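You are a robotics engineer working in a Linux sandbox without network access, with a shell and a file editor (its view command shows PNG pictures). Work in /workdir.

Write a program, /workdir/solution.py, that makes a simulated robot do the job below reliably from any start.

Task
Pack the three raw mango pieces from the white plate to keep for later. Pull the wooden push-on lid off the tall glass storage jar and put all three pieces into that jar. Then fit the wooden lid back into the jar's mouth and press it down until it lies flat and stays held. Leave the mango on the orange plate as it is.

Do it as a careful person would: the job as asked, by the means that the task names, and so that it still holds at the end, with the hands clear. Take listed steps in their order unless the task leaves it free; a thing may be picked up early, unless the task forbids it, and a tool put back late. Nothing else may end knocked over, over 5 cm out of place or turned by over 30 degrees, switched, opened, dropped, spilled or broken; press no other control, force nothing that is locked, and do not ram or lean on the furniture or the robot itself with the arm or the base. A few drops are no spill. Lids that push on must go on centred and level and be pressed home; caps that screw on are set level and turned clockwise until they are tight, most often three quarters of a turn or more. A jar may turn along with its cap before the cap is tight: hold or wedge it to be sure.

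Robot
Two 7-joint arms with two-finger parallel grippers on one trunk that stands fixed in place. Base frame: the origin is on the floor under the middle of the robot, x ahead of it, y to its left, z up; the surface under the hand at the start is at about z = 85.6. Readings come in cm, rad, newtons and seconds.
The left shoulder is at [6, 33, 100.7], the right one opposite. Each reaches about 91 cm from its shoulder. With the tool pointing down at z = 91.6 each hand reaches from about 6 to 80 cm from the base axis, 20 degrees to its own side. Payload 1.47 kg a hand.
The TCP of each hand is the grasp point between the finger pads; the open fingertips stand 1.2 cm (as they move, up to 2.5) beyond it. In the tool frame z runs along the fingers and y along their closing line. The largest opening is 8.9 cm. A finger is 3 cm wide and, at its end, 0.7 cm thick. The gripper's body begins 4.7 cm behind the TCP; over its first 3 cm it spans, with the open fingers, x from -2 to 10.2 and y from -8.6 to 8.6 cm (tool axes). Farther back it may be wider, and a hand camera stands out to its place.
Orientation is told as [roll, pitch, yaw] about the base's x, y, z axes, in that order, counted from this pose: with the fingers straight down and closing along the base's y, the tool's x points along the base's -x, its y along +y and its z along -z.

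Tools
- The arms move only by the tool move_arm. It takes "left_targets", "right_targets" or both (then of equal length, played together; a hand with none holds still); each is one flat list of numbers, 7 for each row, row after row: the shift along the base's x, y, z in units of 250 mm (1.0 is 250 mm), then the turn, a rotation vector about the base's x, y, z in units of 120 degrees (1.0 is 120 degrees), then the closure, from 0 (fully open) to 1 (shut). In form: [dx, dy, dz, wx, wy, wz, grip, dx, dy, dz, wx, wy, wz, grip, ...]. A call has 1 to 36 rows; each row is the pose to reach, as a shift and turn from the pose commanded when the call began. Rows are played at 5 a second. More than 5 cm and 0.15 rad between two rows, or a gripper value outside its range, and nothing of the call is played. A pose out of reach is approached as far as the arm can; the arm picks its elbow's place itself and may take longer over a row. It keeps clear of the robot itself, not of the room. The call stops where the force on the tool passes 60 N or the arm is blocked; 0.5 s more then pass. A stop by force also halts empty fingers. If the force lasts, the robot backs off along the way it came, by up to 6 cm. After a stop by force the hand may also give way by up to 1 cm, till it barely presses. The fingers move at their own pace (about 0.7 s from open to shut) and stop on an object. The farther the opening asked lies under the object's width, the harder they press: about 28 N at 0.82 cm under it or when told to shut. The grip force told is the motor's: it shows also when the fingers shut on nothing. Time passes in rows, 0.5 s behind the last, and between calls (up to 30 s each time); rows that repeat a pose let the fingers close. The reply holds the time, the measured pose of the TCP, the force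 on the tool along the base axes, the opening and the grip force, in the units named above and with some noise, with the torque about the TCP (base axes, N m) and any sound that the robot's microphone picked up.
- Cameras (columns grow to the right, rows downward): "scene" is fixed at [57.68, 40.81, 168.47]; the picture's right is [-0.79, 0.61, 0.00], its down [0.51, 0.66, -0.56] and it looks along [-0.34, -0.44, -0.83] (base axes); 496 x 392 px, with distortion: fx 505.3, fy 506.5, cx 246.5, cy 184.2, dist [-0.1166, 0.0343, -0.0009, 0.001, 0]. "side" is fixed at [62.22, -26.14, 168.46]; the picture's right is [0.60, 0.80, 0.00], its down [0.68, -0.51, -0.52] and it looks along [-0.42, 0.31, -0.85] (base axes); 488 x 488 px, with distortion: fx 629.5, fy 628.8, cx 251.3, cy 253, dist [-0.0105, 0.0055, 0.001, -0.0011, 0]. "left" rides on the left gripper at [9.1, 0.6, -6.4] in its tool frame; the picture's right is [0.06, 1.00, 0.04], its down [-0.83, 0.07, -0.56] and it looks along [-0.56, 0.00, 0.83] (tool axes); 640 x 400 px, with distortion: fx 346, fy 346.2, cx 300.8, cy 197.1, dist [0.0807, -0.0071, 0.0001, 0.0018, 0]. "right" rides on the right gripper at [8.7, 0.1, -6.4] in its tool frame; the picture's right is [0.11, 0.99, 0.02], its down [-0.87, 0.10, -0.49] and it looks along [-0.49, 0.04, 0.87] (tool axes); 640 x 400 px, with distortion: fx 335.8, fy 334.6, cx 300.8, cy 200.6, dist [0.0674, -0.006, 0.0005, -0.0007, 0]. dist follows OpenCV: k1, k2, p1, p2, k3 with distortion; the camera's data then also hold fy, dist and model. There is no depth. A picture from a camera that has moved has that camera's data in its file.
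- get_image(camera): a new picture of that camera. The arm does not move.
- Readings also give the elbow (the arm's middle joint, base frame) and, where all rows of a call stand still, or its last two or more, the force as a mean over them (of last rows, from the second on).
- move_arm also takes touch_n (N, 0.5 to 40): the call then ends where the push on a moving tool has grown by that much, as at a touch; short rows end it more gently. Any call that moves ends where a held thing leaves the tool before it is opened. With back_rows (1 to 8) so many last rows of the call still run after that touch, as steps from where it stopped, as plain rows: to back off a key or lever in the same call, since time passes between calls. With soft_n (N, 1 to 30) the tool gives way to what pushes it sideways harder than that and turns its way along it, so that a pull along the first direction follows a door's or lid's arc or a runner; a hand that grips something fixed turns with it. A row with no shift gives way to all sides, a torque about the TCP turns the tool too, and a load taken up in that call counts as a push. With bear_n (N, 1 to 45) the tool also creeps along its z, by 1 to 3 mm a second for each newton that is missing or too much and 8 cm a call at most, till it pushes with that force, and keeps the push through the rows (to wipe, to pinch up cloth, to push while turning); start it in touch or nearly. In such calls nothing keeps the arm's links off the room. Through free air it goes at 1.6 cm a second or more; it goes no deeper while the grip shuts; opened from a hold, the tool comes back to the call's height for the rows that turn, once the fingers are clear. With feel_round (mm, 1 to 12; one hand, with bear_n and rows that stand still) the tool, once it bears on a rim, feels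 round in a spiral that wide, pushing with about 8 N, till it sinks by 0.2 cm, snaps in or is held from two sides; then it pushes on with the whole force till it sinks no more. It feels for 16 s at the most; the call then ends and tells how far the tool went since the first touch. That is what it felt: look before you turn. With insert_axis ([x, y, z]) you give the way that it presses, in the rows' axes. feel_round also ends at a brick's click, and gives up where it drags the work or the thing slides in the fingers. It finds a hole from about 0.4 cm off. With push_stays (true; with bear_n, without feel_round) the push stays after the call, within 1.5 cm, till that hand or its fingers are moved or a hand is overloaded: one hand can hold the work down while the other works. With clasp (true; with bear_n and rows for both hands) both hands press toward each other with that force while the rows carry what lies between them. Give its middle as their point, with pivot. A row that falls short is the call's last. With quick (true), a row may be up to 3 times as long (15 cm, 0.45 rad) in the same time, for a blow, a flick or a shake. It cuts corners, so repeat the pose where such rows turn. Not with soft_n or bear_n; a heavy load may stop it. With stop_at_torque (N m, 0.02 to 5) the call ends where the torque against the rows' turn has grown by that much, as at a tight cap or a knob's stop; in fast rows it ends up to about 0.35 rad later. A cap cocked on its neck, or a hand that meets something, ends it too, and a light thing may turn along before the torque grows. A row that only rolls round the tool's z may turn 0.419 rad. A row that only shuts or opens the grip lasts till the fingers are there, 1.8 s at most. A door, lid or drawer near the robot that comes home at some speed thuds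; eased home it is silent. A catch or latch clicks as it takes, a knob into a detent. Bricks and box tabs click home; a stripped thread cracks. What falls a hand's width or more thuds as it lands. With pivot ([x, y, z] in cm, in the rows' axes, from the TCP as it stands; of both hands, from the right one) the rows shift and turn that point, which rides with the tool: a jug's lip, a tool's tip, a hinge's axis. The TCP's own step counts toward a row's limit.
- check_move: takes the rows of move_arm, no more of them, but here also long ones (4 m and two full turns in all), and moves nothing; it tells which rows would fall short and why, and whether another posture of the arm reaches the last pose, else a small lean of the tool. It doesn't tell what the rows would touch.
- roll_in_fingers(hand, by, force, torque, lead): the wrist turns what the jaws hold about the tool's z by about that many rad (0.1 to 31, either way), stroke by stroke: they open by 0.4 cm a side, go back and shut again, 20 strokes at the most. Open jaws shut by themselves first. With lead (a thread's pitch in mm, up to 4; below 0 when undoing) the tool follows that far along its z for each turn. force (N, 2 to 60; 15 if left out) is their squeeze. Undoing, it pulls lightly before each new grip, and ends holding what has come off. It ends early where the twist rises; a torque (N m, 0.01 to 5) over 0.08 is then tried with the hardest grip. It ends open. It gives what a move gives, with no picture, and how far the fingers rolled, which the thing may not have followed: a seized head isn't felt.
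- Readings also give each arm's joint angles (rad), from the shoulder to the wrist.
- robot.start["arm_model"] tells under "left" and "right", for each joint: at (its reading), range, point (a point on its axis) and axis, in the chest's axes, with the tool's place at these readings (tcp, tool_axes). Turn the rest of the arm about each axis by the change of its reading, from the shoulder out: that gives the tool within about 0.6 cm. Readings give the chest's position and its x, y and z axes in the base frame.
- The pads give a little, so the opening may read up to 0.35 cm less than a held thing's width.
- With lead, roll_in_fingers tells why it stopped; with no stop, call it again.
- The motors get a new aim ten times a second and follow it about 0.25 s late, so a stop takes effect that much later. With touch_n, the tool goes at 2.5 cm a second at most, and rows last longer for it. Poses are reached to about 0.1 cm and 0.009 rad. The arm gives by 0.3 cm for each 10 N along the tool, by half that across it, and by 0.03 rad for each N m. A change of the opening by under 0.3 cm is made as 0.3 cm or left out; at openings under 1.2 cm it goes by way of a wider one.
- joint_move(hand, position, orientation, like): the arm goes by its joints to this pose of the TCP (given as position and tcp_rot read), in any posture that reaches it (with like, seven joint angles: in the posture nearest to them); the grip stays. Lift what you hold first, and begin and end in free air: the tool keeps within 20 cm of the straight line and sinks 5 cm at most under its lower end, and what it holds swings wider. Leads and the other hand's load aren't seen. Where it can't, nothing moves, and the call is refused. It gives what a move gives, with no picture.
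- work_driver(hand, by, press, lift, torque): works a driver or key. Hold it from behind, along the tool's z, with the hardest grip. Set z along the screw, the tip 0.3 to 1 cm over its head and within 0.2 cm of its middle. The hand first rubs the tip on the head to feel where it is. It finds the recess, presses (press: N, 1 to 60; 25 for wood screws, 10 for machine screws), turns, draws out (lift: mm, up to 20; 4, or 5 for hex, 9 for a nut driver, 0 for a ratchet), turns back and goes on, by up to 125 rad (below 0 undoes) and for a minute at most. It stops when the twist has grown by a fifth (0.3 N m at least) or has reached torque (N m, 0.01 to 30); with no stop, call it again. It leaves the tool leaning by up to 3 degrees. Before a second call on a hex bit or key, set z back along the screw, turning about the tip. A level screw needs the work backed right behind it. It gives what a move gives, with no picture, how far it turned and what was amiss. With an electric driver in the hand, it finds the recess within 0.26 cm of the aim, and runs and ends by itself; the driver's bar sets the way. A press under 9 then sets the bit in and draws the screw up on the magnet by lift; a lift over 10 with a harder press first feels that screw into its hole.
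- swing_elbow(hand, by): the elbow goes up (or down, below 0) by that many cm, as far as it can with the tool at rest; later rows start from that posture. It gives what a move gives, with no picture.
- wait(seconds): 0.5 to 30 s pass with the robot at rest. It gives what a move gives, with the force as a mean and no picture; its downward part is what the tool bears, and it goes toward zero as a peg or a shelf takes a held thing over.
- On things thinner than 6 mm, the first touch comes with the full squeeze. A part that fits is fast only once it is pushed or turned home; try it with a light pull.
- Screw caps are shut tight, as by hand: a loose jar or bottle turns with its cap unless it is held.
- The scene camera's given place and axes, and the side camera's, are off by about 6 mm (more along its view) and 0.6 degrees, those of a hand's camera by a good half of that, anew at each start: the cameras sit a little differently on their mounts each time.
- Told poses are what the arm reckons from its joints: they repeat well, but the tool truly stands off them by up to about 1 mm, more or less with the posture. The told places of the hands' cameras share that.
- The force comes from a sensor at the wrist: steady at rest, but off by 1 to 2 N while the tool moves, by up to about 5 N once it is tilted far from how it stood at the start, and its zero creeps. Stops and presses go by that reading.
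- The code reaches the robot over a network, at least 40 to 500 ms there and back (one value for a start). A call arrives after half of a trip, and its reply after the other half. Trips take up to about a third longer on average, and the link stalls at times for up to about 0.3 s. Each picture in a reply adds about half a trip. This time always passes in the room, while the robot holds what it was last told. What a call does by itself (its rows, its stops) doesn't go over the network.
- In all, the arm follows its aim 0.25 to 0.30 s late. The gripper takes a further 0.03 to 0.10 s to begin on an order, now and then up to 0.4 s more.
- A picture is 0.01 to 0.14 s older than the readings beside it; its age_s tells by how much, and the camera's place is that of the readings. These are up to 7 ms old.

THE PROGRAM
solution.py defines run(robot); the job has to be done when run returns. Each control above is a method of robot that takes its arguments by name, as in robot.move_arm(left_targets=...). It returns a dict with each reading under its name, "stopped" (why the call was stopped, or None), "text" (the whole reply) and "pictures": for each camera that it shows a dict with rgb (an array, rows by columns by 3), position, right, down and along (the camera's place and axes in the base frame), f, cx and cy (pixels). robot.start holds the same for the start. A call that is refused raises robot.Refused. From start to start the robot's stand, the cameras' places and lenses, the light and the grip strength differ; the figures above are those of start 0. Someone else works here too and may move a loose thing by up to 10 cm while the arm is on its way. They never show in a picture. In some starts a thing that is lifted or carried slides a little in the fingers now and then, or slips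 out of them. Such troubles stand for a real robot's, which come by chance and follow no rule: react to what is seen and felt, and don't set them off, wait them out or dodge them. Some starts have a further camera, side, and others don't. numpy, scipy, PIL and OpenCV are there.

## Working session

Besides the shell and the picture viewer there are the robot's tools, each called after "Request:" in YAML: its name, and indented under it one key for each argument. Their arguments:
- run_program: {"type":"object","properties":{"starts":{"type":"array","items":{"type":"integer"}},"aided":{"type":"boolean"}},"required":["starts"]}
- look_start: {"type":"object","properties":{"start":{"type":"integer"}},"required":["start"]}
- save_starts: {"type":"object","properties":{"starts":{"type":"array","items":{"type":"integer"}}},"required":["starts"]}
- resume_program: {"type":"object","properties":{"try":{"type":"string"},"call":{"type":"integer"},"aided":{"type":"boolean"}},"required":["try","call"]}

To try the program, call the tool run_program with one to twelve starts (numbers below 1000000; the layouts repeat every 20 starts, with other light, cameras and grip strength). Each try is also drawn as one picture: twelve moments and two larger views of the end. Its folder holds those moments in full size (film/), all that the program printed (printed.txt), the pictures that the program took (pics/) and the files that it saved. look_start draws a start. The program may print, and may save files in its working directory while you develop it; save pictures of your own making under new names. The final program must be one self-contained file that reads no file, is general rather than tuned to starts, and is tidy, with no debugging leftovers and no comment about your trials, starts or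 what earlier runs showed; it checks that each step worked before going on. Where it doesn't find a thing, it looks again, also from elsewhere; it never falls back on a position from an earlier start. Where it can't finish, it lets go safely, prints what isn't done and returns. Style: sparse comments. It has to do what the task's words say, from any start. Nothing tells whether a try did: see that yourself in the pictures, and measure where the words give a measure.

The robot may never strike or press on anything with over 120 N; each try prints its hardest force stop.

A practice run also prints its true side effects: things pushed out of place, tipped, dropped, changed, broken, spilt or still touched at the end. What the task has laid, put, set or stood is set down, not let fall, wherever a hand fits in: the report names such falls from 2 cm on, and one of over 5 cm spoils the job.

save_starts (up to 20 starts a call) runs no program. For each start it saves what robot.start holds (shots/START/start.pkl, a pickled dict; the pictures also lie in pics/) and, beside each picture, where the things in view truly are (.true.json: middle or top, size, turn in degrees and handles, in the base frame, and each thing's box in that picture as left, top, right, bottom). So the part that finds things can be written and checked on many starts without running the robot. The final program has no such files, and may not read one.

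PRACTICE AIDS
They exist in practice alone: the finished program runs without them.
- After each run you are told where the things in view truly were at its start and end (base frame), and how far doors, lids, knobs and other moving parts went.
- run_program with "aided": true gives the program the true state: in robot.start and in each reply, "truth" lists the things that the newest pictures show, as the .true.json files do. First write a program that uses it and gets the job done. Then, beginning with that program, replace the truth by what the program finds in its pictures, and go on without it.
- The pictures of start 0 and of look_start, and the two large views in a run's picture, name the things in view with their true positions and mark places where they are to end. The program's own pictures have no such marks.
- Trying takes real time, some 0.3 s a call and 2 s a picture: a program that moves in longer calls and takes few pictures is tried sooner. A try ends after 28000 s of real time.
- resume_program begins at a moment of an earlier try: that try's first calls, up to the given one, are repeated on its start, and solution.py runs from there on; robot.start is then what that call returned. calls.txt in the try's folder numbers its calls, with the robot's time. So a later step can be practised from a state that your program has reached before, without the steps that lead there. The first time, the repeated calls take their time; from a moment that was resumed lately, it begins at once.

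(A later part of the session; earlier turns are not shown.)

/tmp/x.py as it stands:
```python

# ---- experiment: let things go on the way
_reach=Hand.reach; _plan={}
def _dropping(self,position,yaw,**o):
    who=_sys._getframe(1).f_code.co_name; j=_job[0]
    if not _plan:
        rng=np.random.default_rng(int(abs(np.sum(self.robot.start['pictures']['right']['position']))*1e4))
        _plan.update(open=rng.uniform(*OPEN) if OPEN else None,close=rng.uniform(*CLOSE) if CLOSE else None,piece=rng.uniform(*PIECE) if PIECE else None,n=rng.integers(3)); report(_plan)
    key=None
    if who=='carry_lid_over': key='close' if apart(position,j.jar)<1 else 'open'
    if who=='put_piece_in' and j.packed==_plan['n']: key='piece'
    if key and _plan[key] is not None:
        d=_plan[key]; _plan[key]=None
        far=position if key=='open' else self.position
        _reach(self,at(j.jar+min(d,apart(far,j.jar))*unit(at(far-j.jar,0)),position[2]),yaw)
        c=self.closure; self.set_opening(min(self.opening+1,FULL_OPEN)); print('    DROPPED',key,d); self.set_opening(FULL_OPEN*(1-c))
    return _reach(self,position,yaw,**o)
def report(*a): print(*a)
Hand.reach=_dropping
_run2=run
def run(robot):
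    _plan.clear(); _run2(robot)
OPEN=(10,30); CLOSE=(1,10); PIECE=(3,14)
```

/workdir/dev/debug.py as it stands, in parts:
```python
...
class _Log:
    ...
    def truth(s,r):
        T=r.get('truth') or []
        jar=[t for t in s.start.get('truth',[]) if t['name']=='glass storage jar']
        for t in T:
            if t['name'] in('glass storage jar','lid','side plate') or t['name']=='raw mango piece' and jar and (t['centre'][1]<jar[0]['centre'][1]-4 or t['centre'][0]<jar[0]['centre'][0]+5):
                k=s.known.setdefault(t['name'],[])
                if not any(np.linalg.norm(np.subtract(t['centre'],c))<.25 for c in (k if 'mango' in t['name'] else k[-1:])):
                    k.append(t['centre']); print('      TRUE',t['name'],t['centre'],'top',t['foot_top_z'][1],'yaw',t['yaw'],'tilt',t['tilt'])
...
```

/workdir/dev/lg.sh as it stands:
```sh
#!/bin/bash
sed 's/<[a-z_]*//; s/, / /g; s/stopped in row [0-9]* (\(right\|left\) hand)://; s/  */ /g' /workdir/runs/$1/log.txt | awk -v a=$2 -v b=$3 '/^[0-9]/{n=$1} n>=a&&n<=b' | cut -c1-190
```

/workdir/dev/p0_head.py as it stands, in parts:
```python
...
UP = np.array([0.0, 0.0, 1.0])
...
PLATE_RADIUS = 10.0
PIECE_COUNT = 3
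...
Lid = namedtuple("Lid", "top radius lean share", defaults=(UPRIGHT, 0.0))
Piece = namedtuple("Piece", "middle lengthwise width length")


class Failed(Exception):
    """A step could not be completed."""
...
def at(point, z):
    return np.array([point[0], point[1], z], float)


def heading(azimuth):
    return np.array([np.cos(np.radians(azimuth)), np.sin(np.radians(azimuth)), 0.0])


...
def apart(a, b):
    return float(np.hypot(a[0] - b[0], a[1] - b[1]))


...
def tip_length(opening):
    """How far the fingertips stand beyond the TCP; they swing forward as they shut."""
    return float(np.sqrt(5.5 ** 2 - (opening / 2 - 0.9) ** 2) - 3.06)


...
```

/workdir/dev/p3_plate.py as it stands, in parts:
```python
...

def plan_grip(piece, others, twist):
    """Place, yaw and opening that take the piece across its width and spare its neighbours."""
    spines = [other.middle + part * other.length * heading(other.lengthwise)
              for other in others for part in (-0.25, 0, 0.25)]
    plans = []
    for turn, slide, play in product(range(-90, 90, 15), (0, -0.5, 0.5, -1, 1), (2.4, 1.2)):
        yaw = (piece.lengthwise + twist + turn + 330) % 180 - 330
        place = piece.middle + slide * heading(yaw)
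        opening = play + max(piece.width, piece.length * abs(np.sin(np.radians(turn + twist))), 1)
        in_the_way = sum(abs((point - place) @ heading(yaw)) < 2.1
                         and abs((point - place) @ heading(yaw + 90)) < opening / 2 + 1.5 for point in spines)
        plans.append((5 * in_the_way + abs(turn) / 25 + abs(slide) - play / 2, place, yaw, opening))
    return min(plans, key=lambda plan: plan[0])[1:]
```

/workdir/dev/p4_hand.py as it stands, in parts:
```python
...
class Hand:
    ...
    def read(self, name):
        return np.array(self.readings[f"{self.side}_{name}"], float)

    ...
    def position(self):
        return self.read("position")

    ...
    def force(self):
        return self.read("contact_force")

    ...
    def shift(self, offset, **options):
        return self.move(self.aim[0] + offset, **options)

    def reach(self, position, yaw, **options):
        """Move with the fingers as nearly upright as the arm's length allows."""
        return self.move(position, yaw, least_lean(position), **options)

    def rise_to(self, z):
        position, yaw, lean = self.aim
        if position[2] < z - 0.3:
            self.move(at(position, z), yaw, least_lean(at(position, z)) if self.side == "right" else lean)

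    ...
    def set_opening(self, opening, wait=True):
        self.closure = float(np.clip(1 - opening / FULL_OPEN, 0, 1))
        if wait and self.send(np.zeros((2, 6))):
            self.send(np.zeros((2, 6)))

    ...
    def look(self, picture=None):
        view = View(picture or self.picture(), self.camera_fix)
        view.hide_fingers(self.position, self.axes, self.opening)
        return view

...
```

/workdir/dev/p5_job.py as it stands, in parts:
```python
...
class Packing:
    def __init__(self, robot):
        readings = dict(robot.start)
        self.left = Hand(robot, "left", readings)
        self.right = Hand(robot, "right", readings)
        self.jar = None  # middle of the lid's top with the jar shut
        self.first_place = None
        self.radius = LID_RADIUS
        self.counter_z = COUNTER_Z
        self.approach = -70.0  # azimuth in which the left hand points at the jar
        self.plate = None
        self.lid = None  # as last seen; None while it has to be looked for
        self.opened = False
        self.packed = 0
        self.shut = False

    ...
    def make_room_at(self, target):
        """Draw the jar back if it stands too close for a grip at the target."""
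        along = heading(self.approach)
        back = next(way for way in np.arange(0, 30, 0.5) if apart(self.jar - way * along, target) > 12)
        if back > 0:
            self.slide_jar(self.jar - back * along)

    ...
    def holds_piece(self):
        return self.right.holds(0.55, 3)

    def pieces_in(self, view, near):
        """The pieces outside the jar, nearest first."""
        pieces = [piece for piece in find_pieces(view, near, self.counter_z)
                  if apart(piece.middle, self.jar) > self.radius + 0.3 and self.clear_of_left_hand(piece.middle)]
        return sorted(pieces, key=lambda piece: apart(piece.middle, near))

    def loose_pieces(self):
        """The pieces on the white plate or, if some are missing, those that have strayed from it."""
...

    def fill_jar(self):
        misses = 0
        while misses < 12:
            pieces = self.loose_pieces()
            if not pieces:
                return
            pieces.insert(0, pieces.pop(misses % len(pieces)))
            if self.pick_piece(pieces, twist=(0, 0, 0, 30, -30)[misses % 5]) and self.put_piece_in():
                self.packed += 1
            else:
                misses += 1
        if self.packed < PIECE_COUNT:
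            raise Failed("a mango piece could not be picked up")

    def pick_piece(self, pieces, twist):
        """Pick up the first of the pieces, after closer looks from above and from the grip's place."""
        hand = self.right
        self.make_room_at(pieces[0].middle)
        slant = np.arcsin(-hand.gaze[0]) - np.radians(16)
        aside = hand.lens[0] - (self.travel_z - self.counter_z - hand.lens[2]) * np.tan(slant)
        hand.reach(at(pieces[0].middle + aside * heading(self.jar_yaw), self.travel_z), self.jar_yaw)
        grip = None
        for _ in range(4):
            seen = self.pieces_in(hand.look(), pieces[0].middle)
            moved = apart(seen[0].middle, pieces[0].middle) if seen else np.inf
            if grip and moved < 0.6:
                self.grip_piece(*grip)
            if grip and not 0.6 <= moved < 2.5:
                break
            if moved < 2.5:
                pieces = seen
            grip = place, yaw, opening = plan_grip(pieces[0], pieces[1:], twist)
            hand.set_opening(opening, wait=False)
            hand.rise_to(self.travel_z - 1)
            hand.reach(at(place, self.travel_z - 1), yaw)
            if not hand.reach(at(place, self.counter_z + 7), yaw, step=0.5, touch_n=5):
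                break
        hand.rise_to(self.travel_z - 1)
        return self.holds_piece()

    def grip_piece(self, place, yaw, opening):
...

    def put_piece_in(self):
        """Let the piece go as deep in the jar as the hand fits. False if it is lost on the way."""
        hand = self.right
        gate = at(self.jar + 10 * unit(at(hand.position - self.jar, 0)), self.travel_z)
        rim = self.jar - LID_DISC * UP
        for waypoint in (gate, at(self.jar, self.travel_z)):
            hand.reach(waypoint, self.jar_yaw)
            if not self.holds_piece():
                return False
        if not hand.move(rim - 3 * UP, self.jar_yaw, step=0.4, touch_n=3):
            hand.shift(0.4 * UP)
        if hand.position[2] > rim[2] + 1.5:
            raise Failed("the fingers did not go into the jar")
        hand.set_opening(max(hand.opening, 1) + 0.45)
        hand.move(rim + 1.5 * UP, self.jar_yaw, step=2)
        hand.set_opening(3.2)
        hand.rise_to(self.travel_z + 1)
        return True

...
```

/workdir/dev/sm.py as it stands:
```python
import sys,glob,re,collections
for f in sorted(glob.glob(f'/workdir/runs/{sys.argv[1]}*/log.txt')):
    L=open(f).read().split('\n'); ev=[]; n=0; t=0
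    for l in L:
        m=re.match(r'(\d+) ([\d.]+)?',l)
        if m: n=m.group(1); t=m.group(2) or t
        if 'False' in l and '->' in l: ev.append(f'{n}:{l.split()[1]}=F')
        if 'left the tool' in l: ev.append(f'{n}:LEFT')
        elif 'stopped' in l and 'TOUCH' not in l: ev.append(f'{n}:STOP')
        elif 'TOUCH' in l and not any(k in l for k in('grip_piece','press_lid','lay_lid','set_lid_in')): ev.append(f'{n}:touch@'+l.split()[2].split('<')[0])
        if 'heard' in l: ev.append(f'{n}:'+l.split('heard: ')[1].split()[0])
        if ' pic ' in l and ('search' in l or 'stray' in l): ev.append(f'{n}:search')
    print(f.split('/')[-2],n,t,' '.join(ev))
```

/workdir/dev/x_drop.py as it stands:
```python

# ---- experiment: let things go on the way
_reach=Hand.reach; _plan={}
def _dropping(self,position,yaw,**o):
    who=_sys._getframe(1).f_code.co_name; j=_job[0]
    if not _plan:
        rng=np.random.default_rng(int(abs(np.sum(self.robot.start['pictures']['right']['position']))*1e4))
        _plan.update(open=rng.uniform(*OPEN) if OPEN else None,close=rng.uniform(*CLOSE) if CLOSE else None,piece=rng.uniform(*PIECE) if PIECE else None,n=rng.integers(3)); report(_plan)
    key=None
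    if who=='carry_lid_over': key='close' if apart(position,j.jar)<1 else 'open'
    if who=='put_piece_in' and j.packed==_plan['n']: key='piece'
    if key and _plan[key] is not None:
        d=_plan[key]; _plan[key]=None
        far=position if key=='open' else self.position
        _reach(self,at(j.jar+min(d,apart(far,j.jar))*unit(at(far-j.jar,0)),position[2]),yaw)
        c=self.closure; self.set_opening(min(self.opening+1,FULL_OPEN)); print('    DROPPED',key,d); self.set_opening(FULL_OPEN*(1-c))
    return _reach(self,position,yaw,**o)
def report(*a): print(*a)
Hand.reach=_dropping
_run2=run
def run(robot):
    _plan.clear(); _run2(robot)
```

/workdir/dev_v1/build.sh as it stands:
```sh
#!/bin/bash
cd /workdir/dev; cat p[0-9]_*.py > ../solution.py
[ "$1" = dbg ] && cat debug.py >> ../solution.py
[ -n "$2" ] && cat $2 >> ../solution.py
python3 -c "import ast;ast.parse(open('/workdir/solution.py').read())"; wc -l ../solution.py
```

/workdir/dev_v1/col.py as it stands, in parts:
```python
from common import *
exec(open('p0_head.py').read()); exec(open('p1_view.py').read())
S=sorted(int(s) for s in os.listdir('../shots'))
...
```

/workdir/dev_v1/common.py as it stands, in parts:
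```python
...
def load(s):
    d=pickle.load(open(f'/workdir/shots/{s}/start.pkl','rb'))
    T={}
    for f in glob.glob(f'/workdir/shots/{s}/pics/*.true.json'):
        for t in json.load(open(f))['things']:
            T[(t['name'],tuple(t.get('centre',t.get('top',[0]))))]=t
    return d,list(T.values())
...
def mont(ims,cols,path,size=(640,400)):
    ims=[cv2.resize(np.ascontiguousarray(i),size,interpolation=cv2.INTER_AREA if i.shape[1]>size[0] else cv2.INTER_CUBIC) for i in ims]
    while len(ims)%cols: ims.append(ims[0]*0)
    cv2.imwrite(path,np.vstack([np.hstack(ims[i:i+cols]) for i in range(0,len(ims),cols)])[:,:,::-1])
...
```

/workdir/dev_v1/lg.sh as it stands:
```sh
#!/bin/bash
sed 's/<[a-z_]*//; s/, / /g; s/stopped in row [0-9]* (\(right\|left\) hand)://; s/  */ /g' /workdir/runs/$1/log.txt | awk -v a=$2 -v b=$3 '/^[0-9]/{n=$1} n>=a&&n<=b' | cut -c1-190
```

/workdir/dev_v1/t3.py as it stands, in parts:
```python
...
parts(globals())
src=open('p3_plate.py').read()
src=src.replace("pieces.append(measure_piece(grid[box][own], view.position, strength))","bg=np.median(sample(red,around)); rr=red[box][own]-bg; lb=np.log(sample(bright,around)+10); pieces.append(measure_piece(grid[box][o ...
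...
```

```bash
cd /workdir/dev; python3 sm.py 014 | sed 's/ [0-9]*:search//g'; for s in 37 38 39 40 42 43; do echo == $s; ./lg.sh 014_start$s 26 400 | awk '/^[0-9]/{n=$1} /TRUE (lid|raw)|DROPPED|search_lid/{print n, $0}' | sed 's/raw mango piece/P/; s/TRUE //; s/ yaw [-0-9.]*//; s/ top [0-9.]*//' | head -22 | tr '\n' ';'; echo; done
```

```text
014_start37 316 545.4 25:pop 29:thud 31:carry_lid_over=F 42:touch@over_lid 93:pick_piece=F 112:pick_piece=F 131:thud 133:put_piece_in=F 152:pick_piece=F 171:pick_piece=F 215:pick_piece=F 253:thud 255:carry_lid_over=F 266:touch@over_lid
014_start38 216 416.6 25:pop 29:thud 31:carry_lid_over=F 41:touch@over_lid 44:touch@over_lid 44:hover_over_lid=F 77:thud 79:put_piece_in=F 159:carry_lid_over=F
014_start39 319 488.8 25:pop 29:thud 31:carry_lid_over=F 93:thud 95:put_piece_in=F 113:pick_piece=F 127:LEFT 156:pick_piece=F 174:pick_piece=F 192:pick_piece=F 231:carry_lid_over=F 248:touch@over_lid
014_start40 217 354.3 25:pop 31:carry_lid_over=F 42:touch@over_lid 118:thud 120:put_piece_in=F 160:carry_lid_over=F
014_start42 251 413.1 25:pop 29:thud 31:carry_lid_over=F 117:thud 119:put_piece_in=F 131:pick_piece=F 143:pick_piece=F 155:pick_piece=F 167:pick_piece=F 179:pick_piece=F 219:carry_lid_over=F 244:snap
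014_start43 300 490.7 27:pop 29:thud 31:carry_lid_over=F 69:thud 71:put_piece_in=F 89:pick_piece=F 106:LEFT 108:pick_piece=F 126:pick_piece=F 214:carry_lid_over=F
== 37
29  DROPPED open 28.310277661115602;33  P [36.8 -9.6 87.5] tilt 0;33  P [42.0 -17.9 87.4] tilt 0;33  P [34.7 -13.0 87.2] tilt 166;35  lid [37.7 -19.4 88.1] tilt 0;37  -> search_lid ([ 37.75 -19.47 89.4 ] 4.24 [0. 0. 0.] 0.82);76  P [36.2 4.5 87.2] tilt 90;81  lid [31.4 -34.3 87.5] tilt 0;95  P [41.5 -17.9 87.4] tilt 0;131  DROPPED piece 4.475620316518743;135  P [48.4 -2.0 86.7] tilt 90;154  P [36.9 -10.1 87.5] tilt 0;173  P [37.0 -10.6 87.5] tilt 0;178  P [36.2 4.2 87.2] tilt 90;197  P [38.3 6.5 87.2] tilt 90;197  P [35.9 3.6 87.2] tilt 90;243  P [35.9 7.0 87.2] tilt 90;253  DROPPED close 5.101970704641814;257  P [35.3 7.1 87.2] tilt 90;257  lid [35.8 -8.5 89.2] tilt 165;261  -> search_lid ([35.86 -8.78 89.75] 4.24 [-2.45 19.45 0. ] 0.88);264  P [35.0 7.2 87.2] tilt 90;
== 38
29  DROPPED open 15.244166001759357;33  lid [41.7 -8.6 88.5] tilt 27;37  -> search_lid ([41.91 -7.92 89.62] 4.24 [ -8.06 -26.28 0. ] 0.98);77  DROPPED piece 5.547165708434853;81  P [69.2 -4.0 86.0] tilt 159;86  lid [44.0 -37.6 87.0] tilt 0;105  P [41.2 4.6 86.7] tilt 90;129  P [39.8 4.0 86.7] tilt 0;157  DROPPED close 5.039518168768065;163  lid [40.1 -18.4 87.6] tilt 180;
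== 39
29  DROPPED open 29.054831733928825;33  lid [44.3 -22.7 89.6] tilt 28;37  -> search_lid ([ 44.72 -23.29 90.78] 4.24 [-18.04 22.19 0. ] 0.96);52  lid [44.2 -31.5 88.0] tilt 0;76  P [39.5 6.4 87.8] tilt 90;93  DROPPED piece 12.97731914355902;97  P [39.9 -19.0 87.9] tilt 90;140  P [39.2 6.5 87.8] tilt 90;140  P [41.8 6.8 87.8] tilt 0;176  P [39.8 -19.4 87.9] tilt 90;219  P [40.1 10.6 87.7] tilt 166;219  P [41.5 6.8 87.8] tilt 0;229  DROPPED close 6.849727860762985;233  lid [40.8 -6.4 89.8] tilt 164;243  -> search_lid ([40.84 -6.46 90.56] 4.24 [3.49 8.93 0. ] 0.91);253  lid [40.5 7.0 102.8] tilt 175;258  lid [40.4 7.6 99.5] tilt 180;266  P [39.4 6.7 87.8] tilt 90;304  P [41.3 6.7 88.0] tilt 2;304  lid [40.1 7.9 99.6] tilt 178;306  lid [40.4 7.6 99.5] tilt 180;
== 40
29  DROPPED open 14.911972805728936;33  lid [41.3 -4.1 88.2] tilt 11;37  -> search_lid ([41.26 -4.24 89.5 ] 4.24 [5.97 8.56 0. ] 0.85);77  P [40.1 10.6 86.6] tilt 90;82  lid [45.1 -27.3 86.9] tilt 0;101  P [37.5 8.7 86.6] tilt 91;118  DROPPED piece 9.379510428281648;122  P [27.4 3.2 86.0] tilt 166;148  P [36.7 13.0 86.9] tilt 86;158  DROPPED close 6.045271210060308;162  P [37.3 8.9 86.6] tilt 91;164  P [39.8 10.5 86.6] tilt 90;164  lid [37.8 -9.6 87.5] tilt 180;180  P [39.6 10.2 86.6] tilt 90;190  P [37.1 9.1 86.6] tilt 91;192  P [39.4 9.9 86.6] tilt 90;204  P [39.2 9.7 86.6] tilt 90;
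== 42
29  DROPPED open 20.69364588101466;33  P [34.1 -19.8 88.1] tilt 0;33  P [33.8 -26.3 87.9] tilt 0;35  lid [39.5 -23.4 88.6] tilt 0;37  -> search_lid ([ 39.56 -23.42 90.12] 4.24 [0. 0. 0.] 0.91);52  P [33.8 -19.8 88.1] tilt 0;52  P [33.5 -26.3 87.9] tilt 0;76  P [41.9 -1.1 87.7] tilt 90;81  lid [35.3 -41.4 88.0] tilt 0;100  P [43.3 -1.5 87.7] tilt 90;100  P [39.0 0.1 87.6] tilt 166;117  DROPPED piece 10.473536939343536;121  P [51.5 -23.8 87.3] tilt 0;207  P [43.6 -1.6 87.7] tilt 90;217  DROPPED close 1.3855896377209742;221  lid [40.6 -0.9 98.6] tilt 0;227  -> search_lid ([ 40.63 -0.85 100.08] 4.24 [0. 0. 0.] 0.96);236  lid [40.8 -0.9 102.0] tilt 1;241  lid [40.6 -0.9 98.6] tilt 0;
== 43
29  DROPPED open 23.087714115439333;33  P [27.8 -13.2 88.1] tilt 0;33  P [33.6 -20.8 88.0] tilt 0;33  lid [32.9 -12.8 88.7] tilt 0;37  -> search_lid ([ 33.01 -12.9 90.14] 4.24 [0. 0. 0.] 0.83);52  P [27.3 -13.3 88.1] tilt 0;57  lid [34.9 -34.8 88.1] tilt 0;69  DROPPED piece 8.14937968168507;73  P [55.3 -3.0 87.4] tilt 0;152  P [36.6 6.5 87.9] tilt 0;176  P [34.3 6.7 87.8] tilt 90;176  P [37.2 6.4 87.9] tilt 0;202  P [37.9 6.0 87.9] tilt 0;202  P [35.0 7.8 88.0] tilt 86;212  DROPPED close 4.369246556795909;216  lid [25.7 -7.3 89.6] tilt 157;248  -> search_lid ([25.65 -7.08 90.55] 4.24 [ 8.53 -14.77 0. ] 0.79);258  lid [36.0 7.0 103.1] tilt 173;263  lid [36.1 6.9 99.5] tilt 180;
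```

```bash
cd /workdir/dev; cat > lgs.sh <<'E'
#!/bin/bash
# short log: drops closing steps
/workdir/dev/lg.sh "$@" | sed 's/ e [0-9.]* / /; s/raw mango piece/P/' | grep -v "view_of\|find_plate" | awk '{k=$3 $5 $6 $7} /grip_piece/&&k==p{held=$0;next} {if(held){print held; held=""} print; p=k}' | cut -c1-130
E
chmod +x lgs.sh; ./lgs.sh 014_start37 76 112; echo; ./lgs.sh 014_start37 136 152
```

```text
 TRUE P [36.2 4.5 87.2] top 87.9 yaw -99.0 tilt 90
 -> pieces_in (([ 41.72 -17.93 87.37] 100.00 1.23 1.98) ([36.98 -9.49 87.37] 185.00 1.33 1.99))
77 150.1 pick_piece R [41.22 -14.43 102.3] [ 0 0 97] F [-0.5 -0.2 0.1] w 8.88 0.0 
78 pic right pick_piece
 -> pieces_in (([ 41.73 -17.93 87.37] 95.00 1.14 1.95) ([36.9 -9.47 87.37] 185.00 1.17 2.01))
 -> plan_grip ([ 41.73 -17.93 87.37] -265.00 3.54)
79 151.5 pick_piece R [41.64 -17.95 101.23] [ 0 0 95] F [-0.6 -0.5 -0.6] w 3.51 0.0 
80 155.7 pick_piece R [41.64 -17.95 93.28] [ 0 0 95] F [0.2 0.1 0.0] w 3.51 0.1 
81 pic right pick_piece
 TRUE lid [31.4 -34.3 87.5] top 88.7 yaw -125.0 tilt 0
 -> pieces_in (([ 41.71 -17.87 87.37] 95.00 1.06 1.92))
82 159.7 grip_piece R [41.74 -17.97 89.75] [ 0 0 95] F [-0.3 0.1 0.6] w 3.51 0.1 TOUCH
83 160.7 grip_piece R [41.68 -17.98 90.07] [ 0 0 95] F [0.2 -0.1 -0.2] w 3.51 0.1 
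84 162.0 grip_piece R [41.69 -17.97 90.08] [ 0 0 95] F [0.0 0.0 -0.2] w 2.51 0.0 
87 165.5 grip_piece R [41.69 -17.97 90.08] [ 0 0 95] F [0.0 0.0 -0.2] w 1.51 0.0 
88 166.7 grip_piece R [41.69 -17.97 90.07] [ 0 0 95] F [0.1 0.0 -0.2] w 1.24 0.0 
89 168.3 grip_piece R [41.69 -17.97 90.08] [ 0 0 95] F [0.1 0.0 -0.2] w 0.97 0.0 
90 170.1 grip_piece R [41.74 -17.99 90.14] [ 0 0 95] F [0.3 0.2 1.1] w 0.51 0.2 
91 171.6 grip_piece R [41.7 -17.99 90.02] [ 0 0 95] F [0.1 0.0 -0.1] w 3.48 0.0 
92 172.9 grip_piece R [41.69 -17.99 91.99] [ 0 0 95] F [0.0 0.1 -0.3] w 3.48 0.1 
93 174.3 pick_piece R [41.62 -17.99 101.28] [ 0 0 95] F [-0.2 0.2 -0.5] w 3.48 0.0 
 -> pick_piece False
 TRUE P [41.5 -17.9 87.4] top 87.9 yaw -92.0 tilt 0
 -> pieces_in (([ 41.38 -17.97 87.37] 265.00 1.21 1.96) ([36.93 -9.48 87.37] 195.00 1.19 1.97))
96 177.6 pick_piece R [36.45 -5.92 102.29] [ 0 0 97] F [0.0 0.2 -0.5] w 8.83 0.1 
97 pic right pick_piece
 -> pieces_in (([36.82 -9.51 87.37] 185.00 1.04 2.02))
 -> plan_grip ([36.82 -9.51 87.37] -175.00 3.44)
98 181.2 pick_piece R [36.79 -9.5 101.23] [ 0 0 -175] F [0.1 0.1 0.1] w 3.43 0.0 
99 185.3 pick_piece R [36.78 -9.51 93.22] [ 0 0 -175] F [-0.2 0.0 -0.2] w 3.43 0.1 
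100 pic right pick_piece
 -> pieces_in (([36.91 -9.67 87.37] 175.00 1.01 1.72) ([ 41.34 -18.06 87.37] 95.00 0.94 1.84))
101 189.1 grip_piece R [36.79 -9.54 90.19] [ 0 0 -175] F [-0.6 -1.0 1.7] w 3.43 0.0 TOUCH
102 190.0 grip_piece R [36.78 -9.53 90.43] [ 0 0 -175] F [0.0 0.0 -0.2] w 3.43 0.2 
103 191.4 grip_piece R [36.79 -9.54 90.43] [ 0 0 -175] F [0.1 0.0 -0.2] w 2.43 0.0 
110 200.4 grip_piece R [36.79 -9.54 90.43] [ 0 0 -175] F [0.1 0.2 0.0] w 3.43 0.0 
111 201.7 grip_piece R [36.76 -9.55 92.51] [ 0 0 -175] F [0.0 0.0 0.0] w 3.43 0.0 
112 202.9 pick_piece R [36.75 -9.62 101.27] [ 0 0 -175] F [0.0 0.0 0.1] w 3.43 0.0 
 -> pick_piece False

136 239.8 pick_piece R [36.51 -6.06 102.27] [ 0 0 97] F [0.0 -0.1 -0.3] w 8.88 0.1 
137 pic right pick_piece
 -> pieces_in (([36.85 -9.58 87.37] 180.00 1.12 1.96) ([47.96 -2.57 87.37] 145.00 1.12 1.95))
 -> plan_grip ([36.85 -9.58 87.37] -330.00 3.52)
138 242.8 pick_piece R [36.81 -9.68 101.32] [ 0 0 30] F [-0.3 0.1 -0.5] w 3.56 0.1 
139 247.1 pick_piece R [36.86 -9.66 93.28] [ 0 0 30] F [0.1 0.0 0.1] w 3.56 0.0 
140 pic right pick_piece
 -> pieces_in (([37.03 -9.5 87.37] 180.00 1.05 2.15) ([47.62 -2.72 87.37] 165.00 1.14 2.21))
141 251.0 grip_piece R [36.9 -9.7 90.09] [ 0 0 30] F [-0.2 -1.4 1.7] w 3.51 0.0 TOUCH
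142 252.2 grip_piece R [36.89 -9.65 90.26] [ 0 0 30] F [0.1 -0.2 0.3] w 3.56 0.1 
143 253.6 grip_piece R [36.91 -9.64 90.27] [ 0 0 30] F [0.1 0.3 -0.2] w 2.57 0.1 
146 257.1 grip_piece R [36.91 -9.64 90.27] [ 0 0 30] F [0.1 0.3 -0.1] w 1.57 0.1 
147 259.1 grip_piece R [36.84 -9.56 90.29] [ 0 0 30] F [0.4 -0.4 2.7] w 1.24 0.0 
148 260.2 grip_piece R [36.82 -9.55 90.35] [ 0 0 30] F [0.4 0.1 2.1] w 0.92 0.6 
149 261.6 grip_piece R [36.84 -9.52 90.39] [ 0 0 30] F [0.4 1.2 3.3] w 0.65 0.1 
150 263.2 grip_piece R [36.78 -9.62 90.3] [ 0 0 30] F [0.0 0.3 0.2] w 3.51 0.0 
151 264.6 grip_piece R [36.82 -9.61 92.24] [ 0 0 30] F [0.1 0.4 -0.1] w 3.51 0.0 
152 265.8 pick_piece R [36.82 -9.6 101.16] [ 0 0 30] F [0.1 0.0 -0.2] w 3.51 0.1 
 -> pick_piece False
```

```bash
cd /workdir/dev; ./lgs.sh 014_start39 114 128; echo; ./lgs.sh 014_start42 122 131;./lgs.sh 014_start42 132 196 | grep "plan_grip\|TOUCH"; echo;  ./lgs.sh 014_start43 78 108 | grep -v "pic \|pick_piece R"
```

```text
 -> pieces_in (([ 33.74 -15.24 87.87] 250.00 1.24 1.60) ([ 39.93 -18.9 87.87] 125.00 1.07 2.01))
116 181.4 pick_piece R [33.32 -13.56 102.96] [ 0 0 103] F [0.0 -0.1 -0.2] w 8.88 0.0 
117 pic right pick_piece
 -> pieces_in (([ 33.69 -15.14 87.87] 250.00 1.13 1.34))
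 -> plan_grip ([ 33.69 -15.14 87.87] -290.00 3.53)
118 183.2 pick_piece R [33.68 -15.07 102.0] [ 0 0 70] F [-0.1 -0.3 0.1] w 3.56 0.0 
119 187.2 pick_piece R [33.67 -15.09 93.83] [ 0 0 70] F [-0.1 -0.1 0.1] w 3.56 0.1 
120 pic right pick_piece
 -> pieces_in (([ 33.74 -15.13 87.87] 90.00 1.06 1.57) ([ 39.95 -18.89 87.87] 120.00 1.24 2.03))
121 191.0 grip_piece R [33.72 -15.13 90.08] [ 0 0 70] F [0.0 -0.1 0.4] w 3.56 0.1 TOUCH
122 191.8 grip_piece R [33.71 -15.11 90.41] [ 0 0 70] F [-0.3 -0.2 -0.1] w 3.56 0.0 
123 193.0 grip_piece R [33.71 -15.11 90.41] [ 0 0 70] F [-0.3 -0.1 0.0] w 2.56 0.1 
124 194.0 grip_piece R [33.71 -15.11 90.4] [ 0 0 70] F [-0.2 -0.3 -0.1] w 2.16 0.0 
125 195.0 grip_piece R [33.71 -15.1 90.4] [ 0 0 70] F [-0.1 -0.1 -0.1] w 1.88 0.0 
126 196.1 grip_piece R [33.71 -15.11 90.41] [ 0 0 70] F [-0.2 -0.2 0.1] w 1.56 0.1 
127 197.6 grip_piece R [33.71 -15.09 90.43] [ 0 0 70] F [-0.1 -0.3 0.0] w 1.24 0.1 the held thing left the tool

 -> pieces_in (([ 51.32 -24.06 87.83] 90.00 0.96 1.43))
124 214.2 pick_piece R [50.94 -22.4 103.01] [ 0 0 103] F [0.0 0.3 0.4] w 8.88 0.1 
125 pic right pick_piece
 -> pieces_in (([ 51.55 -23.92 87.83] 245.00 1.11 1.47))
 -> plan_grip ([ 51.55 -23.92 87.83] -295.00 3.51)
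126 216.1 pick_piece R [51.56 -23.92 101.98] [ 0 0 65] F [0.0 0.5 0.3] w 3.55 0.0 
127 220.2 pick_piece R [51.52 -23.88 93.68] [ 0 0 65] F [0.1 0.5 0.6] w 3.55 0.0 
128 pic right pick_piece
 -> pieces_in (([ 51.42 -24.15 87.83] 260.00 1.04 1.39))
129 222.6 grip_piece R [51.55 -23.86 92.21] [ 0 0 65] F [0.4 0.5 0.8] w 3.55 0.1 TOUCH
130 223.4 grip_piece R [51.53 -23.9 92.54] [ 0 0 65] F [0.1 0.1 0.3] w 3.55 0.2 
131 224.7 pick_piece R [51.47 -23.9 101.96] [ 0 0 65] F [0.2 0.5 0.1] w 3.55 0.0 
 -> pick_piece False
 -> plan_grip ([ 51.52 -23.9 87.83] -305.00 3.40)
141 239.6 grip_piece R [51.52 -23.93 93.38] [ 0 0 55] F [0.1 0.4 0.3] w 3.4 0.1 TOUCH
 -> plan_grip ([ 51.52 -23.89 87.83] -270.00 3.41)
153 257.0 grip_piece R [51.52 -23.89 90.31] [ 0 0 90] F [0.2 0.5 0.9] w 3.35 0.0 TOUCH
 -> plan_grip ([ 51.53 -23.89 87.83] -330.00 3.42)
165 273.5 grip_piece R [51.56 -23.91 93.76] [ 0 0 30] F [-0.2 0.2 0.8] w 3.45 0.0 TOUCH
 -> plan_grip ([ 51.5 -23.9 87.83] -305.00 3.42)
177 291.0 grip_piece R [51.45 -23.85 92.95] [ 0 0 55] F [0.2 0.2 0.5] w 3.4 0.1 TOUCH
 -> plan_grip ([ 51.51 -23.92 87.83] -300.00 3.41)
189 310.0 grip_piece R [51.51 -23.94 89.21] [ 0 0 60] F [-0.3 0.2 1.4] w 3.35 0.1 TOUCH

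 -> pieces_in (([ 27.19 -12.93 88.02] 115.00 0.97 2.05))
79 139.9 grip_piece R [27.26 -12.93 90.82] [ 0 0 115] F [0.0 -1.0 0.9] w 3.4 0.0 TOUCH
80 140.8 grip_piece R [27.25 -12.94 91.16] [ 0 0 115] F [-0.1 0.0 0.2] w 3.4 0.2 
81 142.1 grip_piece R [27.25 -12.94 91.16] [ 0 0 115] F [0.1 -0.3 0.2] w 2.39 0.1 
82 143.2 grip_piece R [27.22 -12.95 91.06] [ 0 0 115] F [0.2 -0.1 0.2] w 2.09 0.0 
83 144.3 grip_piece R [27.25 -12.95 91.18] [ 0 0 115] F [-0.2 0.2 0.0] w 1.81 0.1 
84 145.3 grip_piece R [27.24 -12.95 91.07] [ 0 0 115] F [-0.1 0.2 0.3] w 1.4 0.0 
85 146.4 grip_piece R [27.24 -12.95 91.08] [ 0 0 115] F [0.1 0.1 0.7] w 1.08 0.0 
86 148.1 grip_piece R [27.25 -12.95 91.08] [ 0 0 115] F [0.2 0.3 0.5] w 0.88 0.0 
87 149.3 grip_piece R [27.24 -12.95 91.08] [ 0 0 115] F [0.1 0.3 0.5] w 3.4 0.2 
88 150.6 grip_piece R [27.27 -12.89 93.17] [ 0 0 115] F [0.4 0.0 0.2] w 3.4 0.0 
 -> pick_piece False
 -> pieces_in (([ 33.79 -20.73 88.02] 170.00 1.05 1.97) ([ 27.46 -12.93 88.02] 110.00 1.06 2.21) ([55.28 -3.38 88.02] 180.00 1.13 
 -> pieces_in (([ 33.75 -20.7 88.02] 165.00 1.03 1.96) ([ 27.47 -12.88 88.02] 110.00 0.89 1.99) ([55.26 -3.35 88.02] 175.00 1.13 1
 -> plan_grip ([ 33.75 -20.7 88.02] -195.00 3.43)
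 -> pieces_in (([ 33.57 -20.8 88.02] 165.00 1.28 2.06))
97 165.6 grip_piece R [33.78 -20.67 90.32] [ 0 0 165] F [0.3 0.1 0.4] w 3.49 0.1 TOUCH
98 166.4 grip_piece R [33.75 -20.69 90.67] [ 0 0 165] F [0.5 0.1 0.0] w 3.49 0.1 
99 167.7 grip_piece R [33.76 -20.69 90.67] [ 0 0 165] F [0.6 0.0 -0.1] w 2.48 0.0 
103 172.0 grip_piece R [33.76 -20.69 90.67] [ 0 0 165] F [0.4 -0.1 0.0] w 1.16 0.1 
104 173.7 grip_piece R [33.76 -20.7 90.72] [ 0 0 165] F [0.6 -0.1 3.0] w 0.8 0.1 
105 175.3 grip_piece R [33.77 -20.68 90.74] [ 0 0 165] F [0.1 0.3 4.6] w 0.56 3.5 
106 176.3 grip_piece R [33.7 -20.69 92.23] [ 0 0 165] F [0.2 0.1 0.4] w 0.43 0.0 the held thing left the tool
107 177.2 grip_piece R [33.75 -20.67 92.59] [ 0 0 165] F [-0.3 -0.2 0.1] w 0.43 0.1 
 -> pick_piece False
```

```bash
cd /workdir/dev; python3 - <<'E'
from common import *
ims=[]
for r,n in [('38',163),('40',164),('39',243),('39',258)]:
    d=pickle.load(open(f'/workdir/runs/014_start{r}/c{n}.pkl','rb')); ims.append(cv2.imdecode(d['png'],1))
mont(ims,2,'/tmp/a.png')
E
```

```text
(no output)
```

View /tmp/a.png

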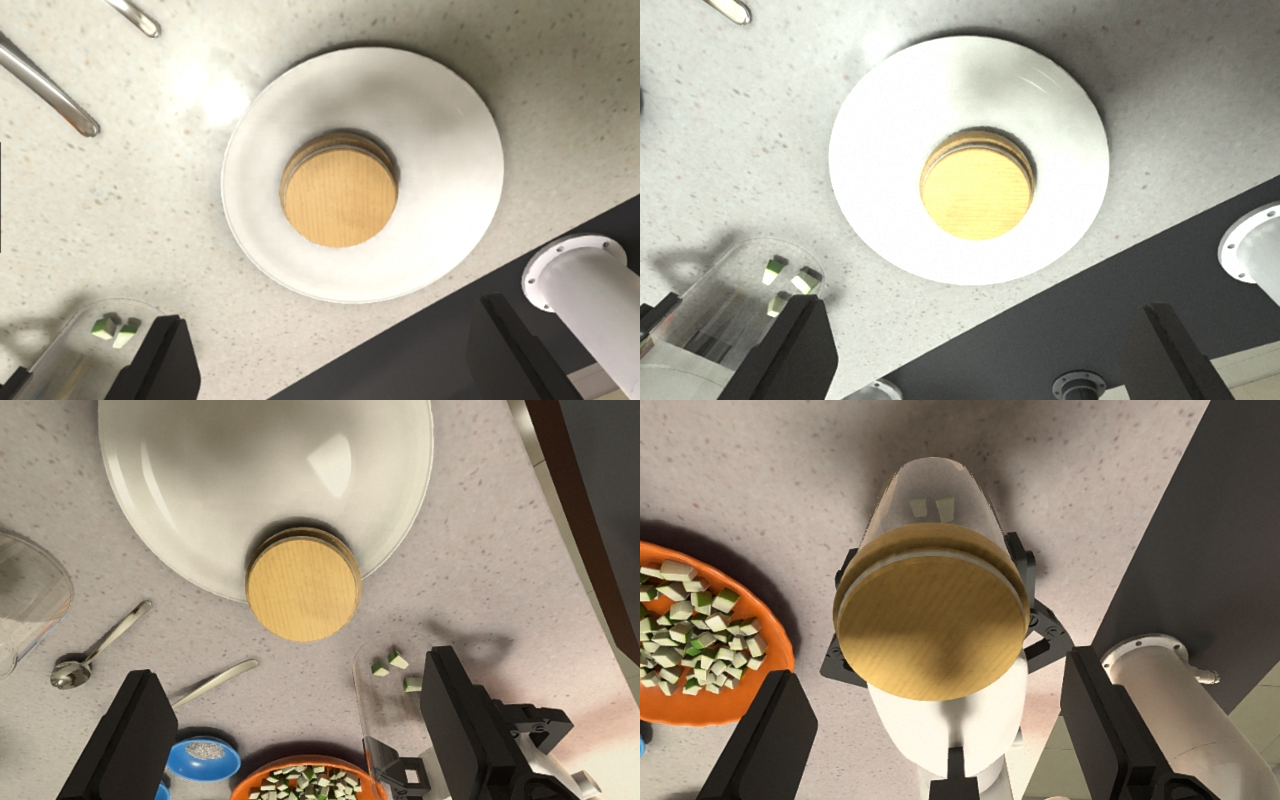

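```bash
cd /workdir/dev; python3 - <<'E'
p=open('p3_plate.py').read()
a=p.index('def plan_grip')
p=p[:a]+'''def ground_height(points, plate):
    """Height of the plate's floor, of its sloping rim or of the counter under the points."""
    radius = np.linalg.norm((points - plate)[..., :2], axis=-1) / PLATE_RADIUS
    return plate[2] + np.interp(radius, [0.68, 1, 1.03, 1.05], [0.65, 2, 2, 0])


def plan_grip(piece, others, plate, yaws, failed):
    """The grip that sits squarely on the piece, spares its neighbours and the rim, and hasn't failed yet."""
    spines = [other.middle + part * other.length * heading(other.lengthwise)
              for other in others for part in (-0.25, 0, 0.25)]
    bad_yaws = np.array([grip.yaw for grip in failed if apart(grip.place, piece.middle) < 2])
    plans = []
    for yaw, slide, play in product(yaws, (0, -0.5, 0.5, -0.9, 0.9), (2.4, 1.6, 1.0)):
        along, across = heading(yaw), heading(yaw + 90)
        sin, cos = abs(heading(piece.lengthwise) @ np.c_[across, along])
        place = piece.middle + slide * along
        opening = play + max(piece.width, 1) * cos + piece.length * sin
        corners = [place + x * along + y * (opening / 2 + 0.7) * across for x in (-1.5, 0, 1.5) for y in (-1, 1)]
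        ground = ground_height(np.array(corners), plate).max()
        in_the_way = sum(abs((point - place) @ along) < 2.1 and abs((point - place) @ across) < opening / 2 + 1.5
                         for point in spines)
        cost = (5 * in_the_way + 5 * ground + sin * (0.8 + 3.2 * cos) + abs(slide) - play / 2 + abs(yaw + 250) / 300
                + 3 * np.exp(-((bad_yaws - yaw) / 40) ** 2).sum())
        plans.append((cost, Grip(at(place, ground), yaw, opening)))
    return min(plans, key=lambda plan: plan[0])[1]

'''
open('p3_plate.py','w').write(p)
p=open('p0_head.py').read()
p=p.replace('''Piece = namedtuple("Piece", "middle lengthwise width length")
''','''Piece = namedtuple("Piece", "middle lengthwise width length")
Grip = namedtuple("Grip", "place yaw opening")
''')
open('p0_head.py','w').write(p)
p=open('p5_job.py').read()
a=p.index('    def fill_jar'); b=p.index('    def put_piece_in')
p=p[:a]+'''    def fill_jar(self):
        for _ in range(16):
            pieces = self.loose_pieces()
            if not pieces:
                return
            pieces.insert(0, pieces.pop(len(self.failed_grips) % len(pieces)))
            if self.pick_piece(pieces) and self.put_piece_in():
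                self.packed += 1
        if self.packed < PIECE_COUNT:
            raise Failed("a mango piece could not be picked up")

    def pick_piece(self, pieces):
        """Pick up the first of the pieces, after closer looks from above and from the grip's place."""
        hand = self.right
        self.make_room_at(pieces[0].middle)
        slant = np.arcsin(-hand.gaze[0]) - np.radians(16)
        aside = hand.lens[0] - (self.travel_z - self.counter_z - hand.lens[2]) * np.tan(slant)
        hand.reach(at(pieces[0].middle + aside * heading(self.jar_yaw), self.travel_z), self.jar_yaw)
        grip = None
        for _ in range(4):
            seen = self.pieces_in(hand.look(), pieces[0].middle)
            moved = apart(seen[0].middle, pieces[0].middle) if seen else np.inf
            if grip and moved < 0.6:
                self.grip_piece(grip)
            if grip and not 0.6 <= moved < 2.5:
                break
            if moved < 2.5:
                pieces = seen
            # Near the jar, the hand's camera has to point away from it.
            yaws = range(-330, -145 if apart(pieces[0].middle, self.jar) < 22 else 20, 5)
            grip = plan_grip(pieces[0], pieces[1:], self.plate, yaws, self.failed_grips)
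            hand.set_opening(grip.opening, wait=False)
            hand.rise_to(self.travel_z - 1)
            hand.reach(at(grip.place, self.travel_z - 1), grip.yaw)
            if not hand.reach(at(grip.place, self.counter_z + 7), grip.yaw, step=0.5, touch_n=5):
                break
        if not self.holds_piece():
            self.failed_grips.append(grip)
        hand.rise_to(self.travel_z - 1)
        return self.holds_piece()

    def grip_piece(self, grip):
        """Feel for the ground beside the piece, then shut in small steps till it is just held."""
        hand = self.right
        tip = tip_length(hand.opening)
        hand.reach(at(grip.place, self.counter_z + tip - 0.6), grip.yaw, step=0.3, touch_n=2.5)
        landed_on_top = hand.position[2] - tip > grip.place[2] + 0.75
        hand.shift(0.22 * UP)
        if landed_on_top:
            return
        for width in np.arange(grip.opening - 0.7, 0.5, -0.32):
            hand.set_opening(width)
            if hand.read("gripper_force") > 6 or hand.force[2] > 5:
                break
        if not self.holds_piece():
            hand.set_opening(grip.opening)
        hand.shift(2 * UP, step=0.7)

'''+p[b:]
p=p.replace('''        self.packed = 0
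''','''        self.failed_grips = []
        self.packed = 0
''')
open('p5_job.py','w').write(p)
E
(cat x_drop.py; echo "OPEN=(18,30); CLOSE=None; PIECE=(10,24)") > /tmp/x.py; ./build.sh dbg /tmp/x.py
```

```text
1211 ../solution.py
```

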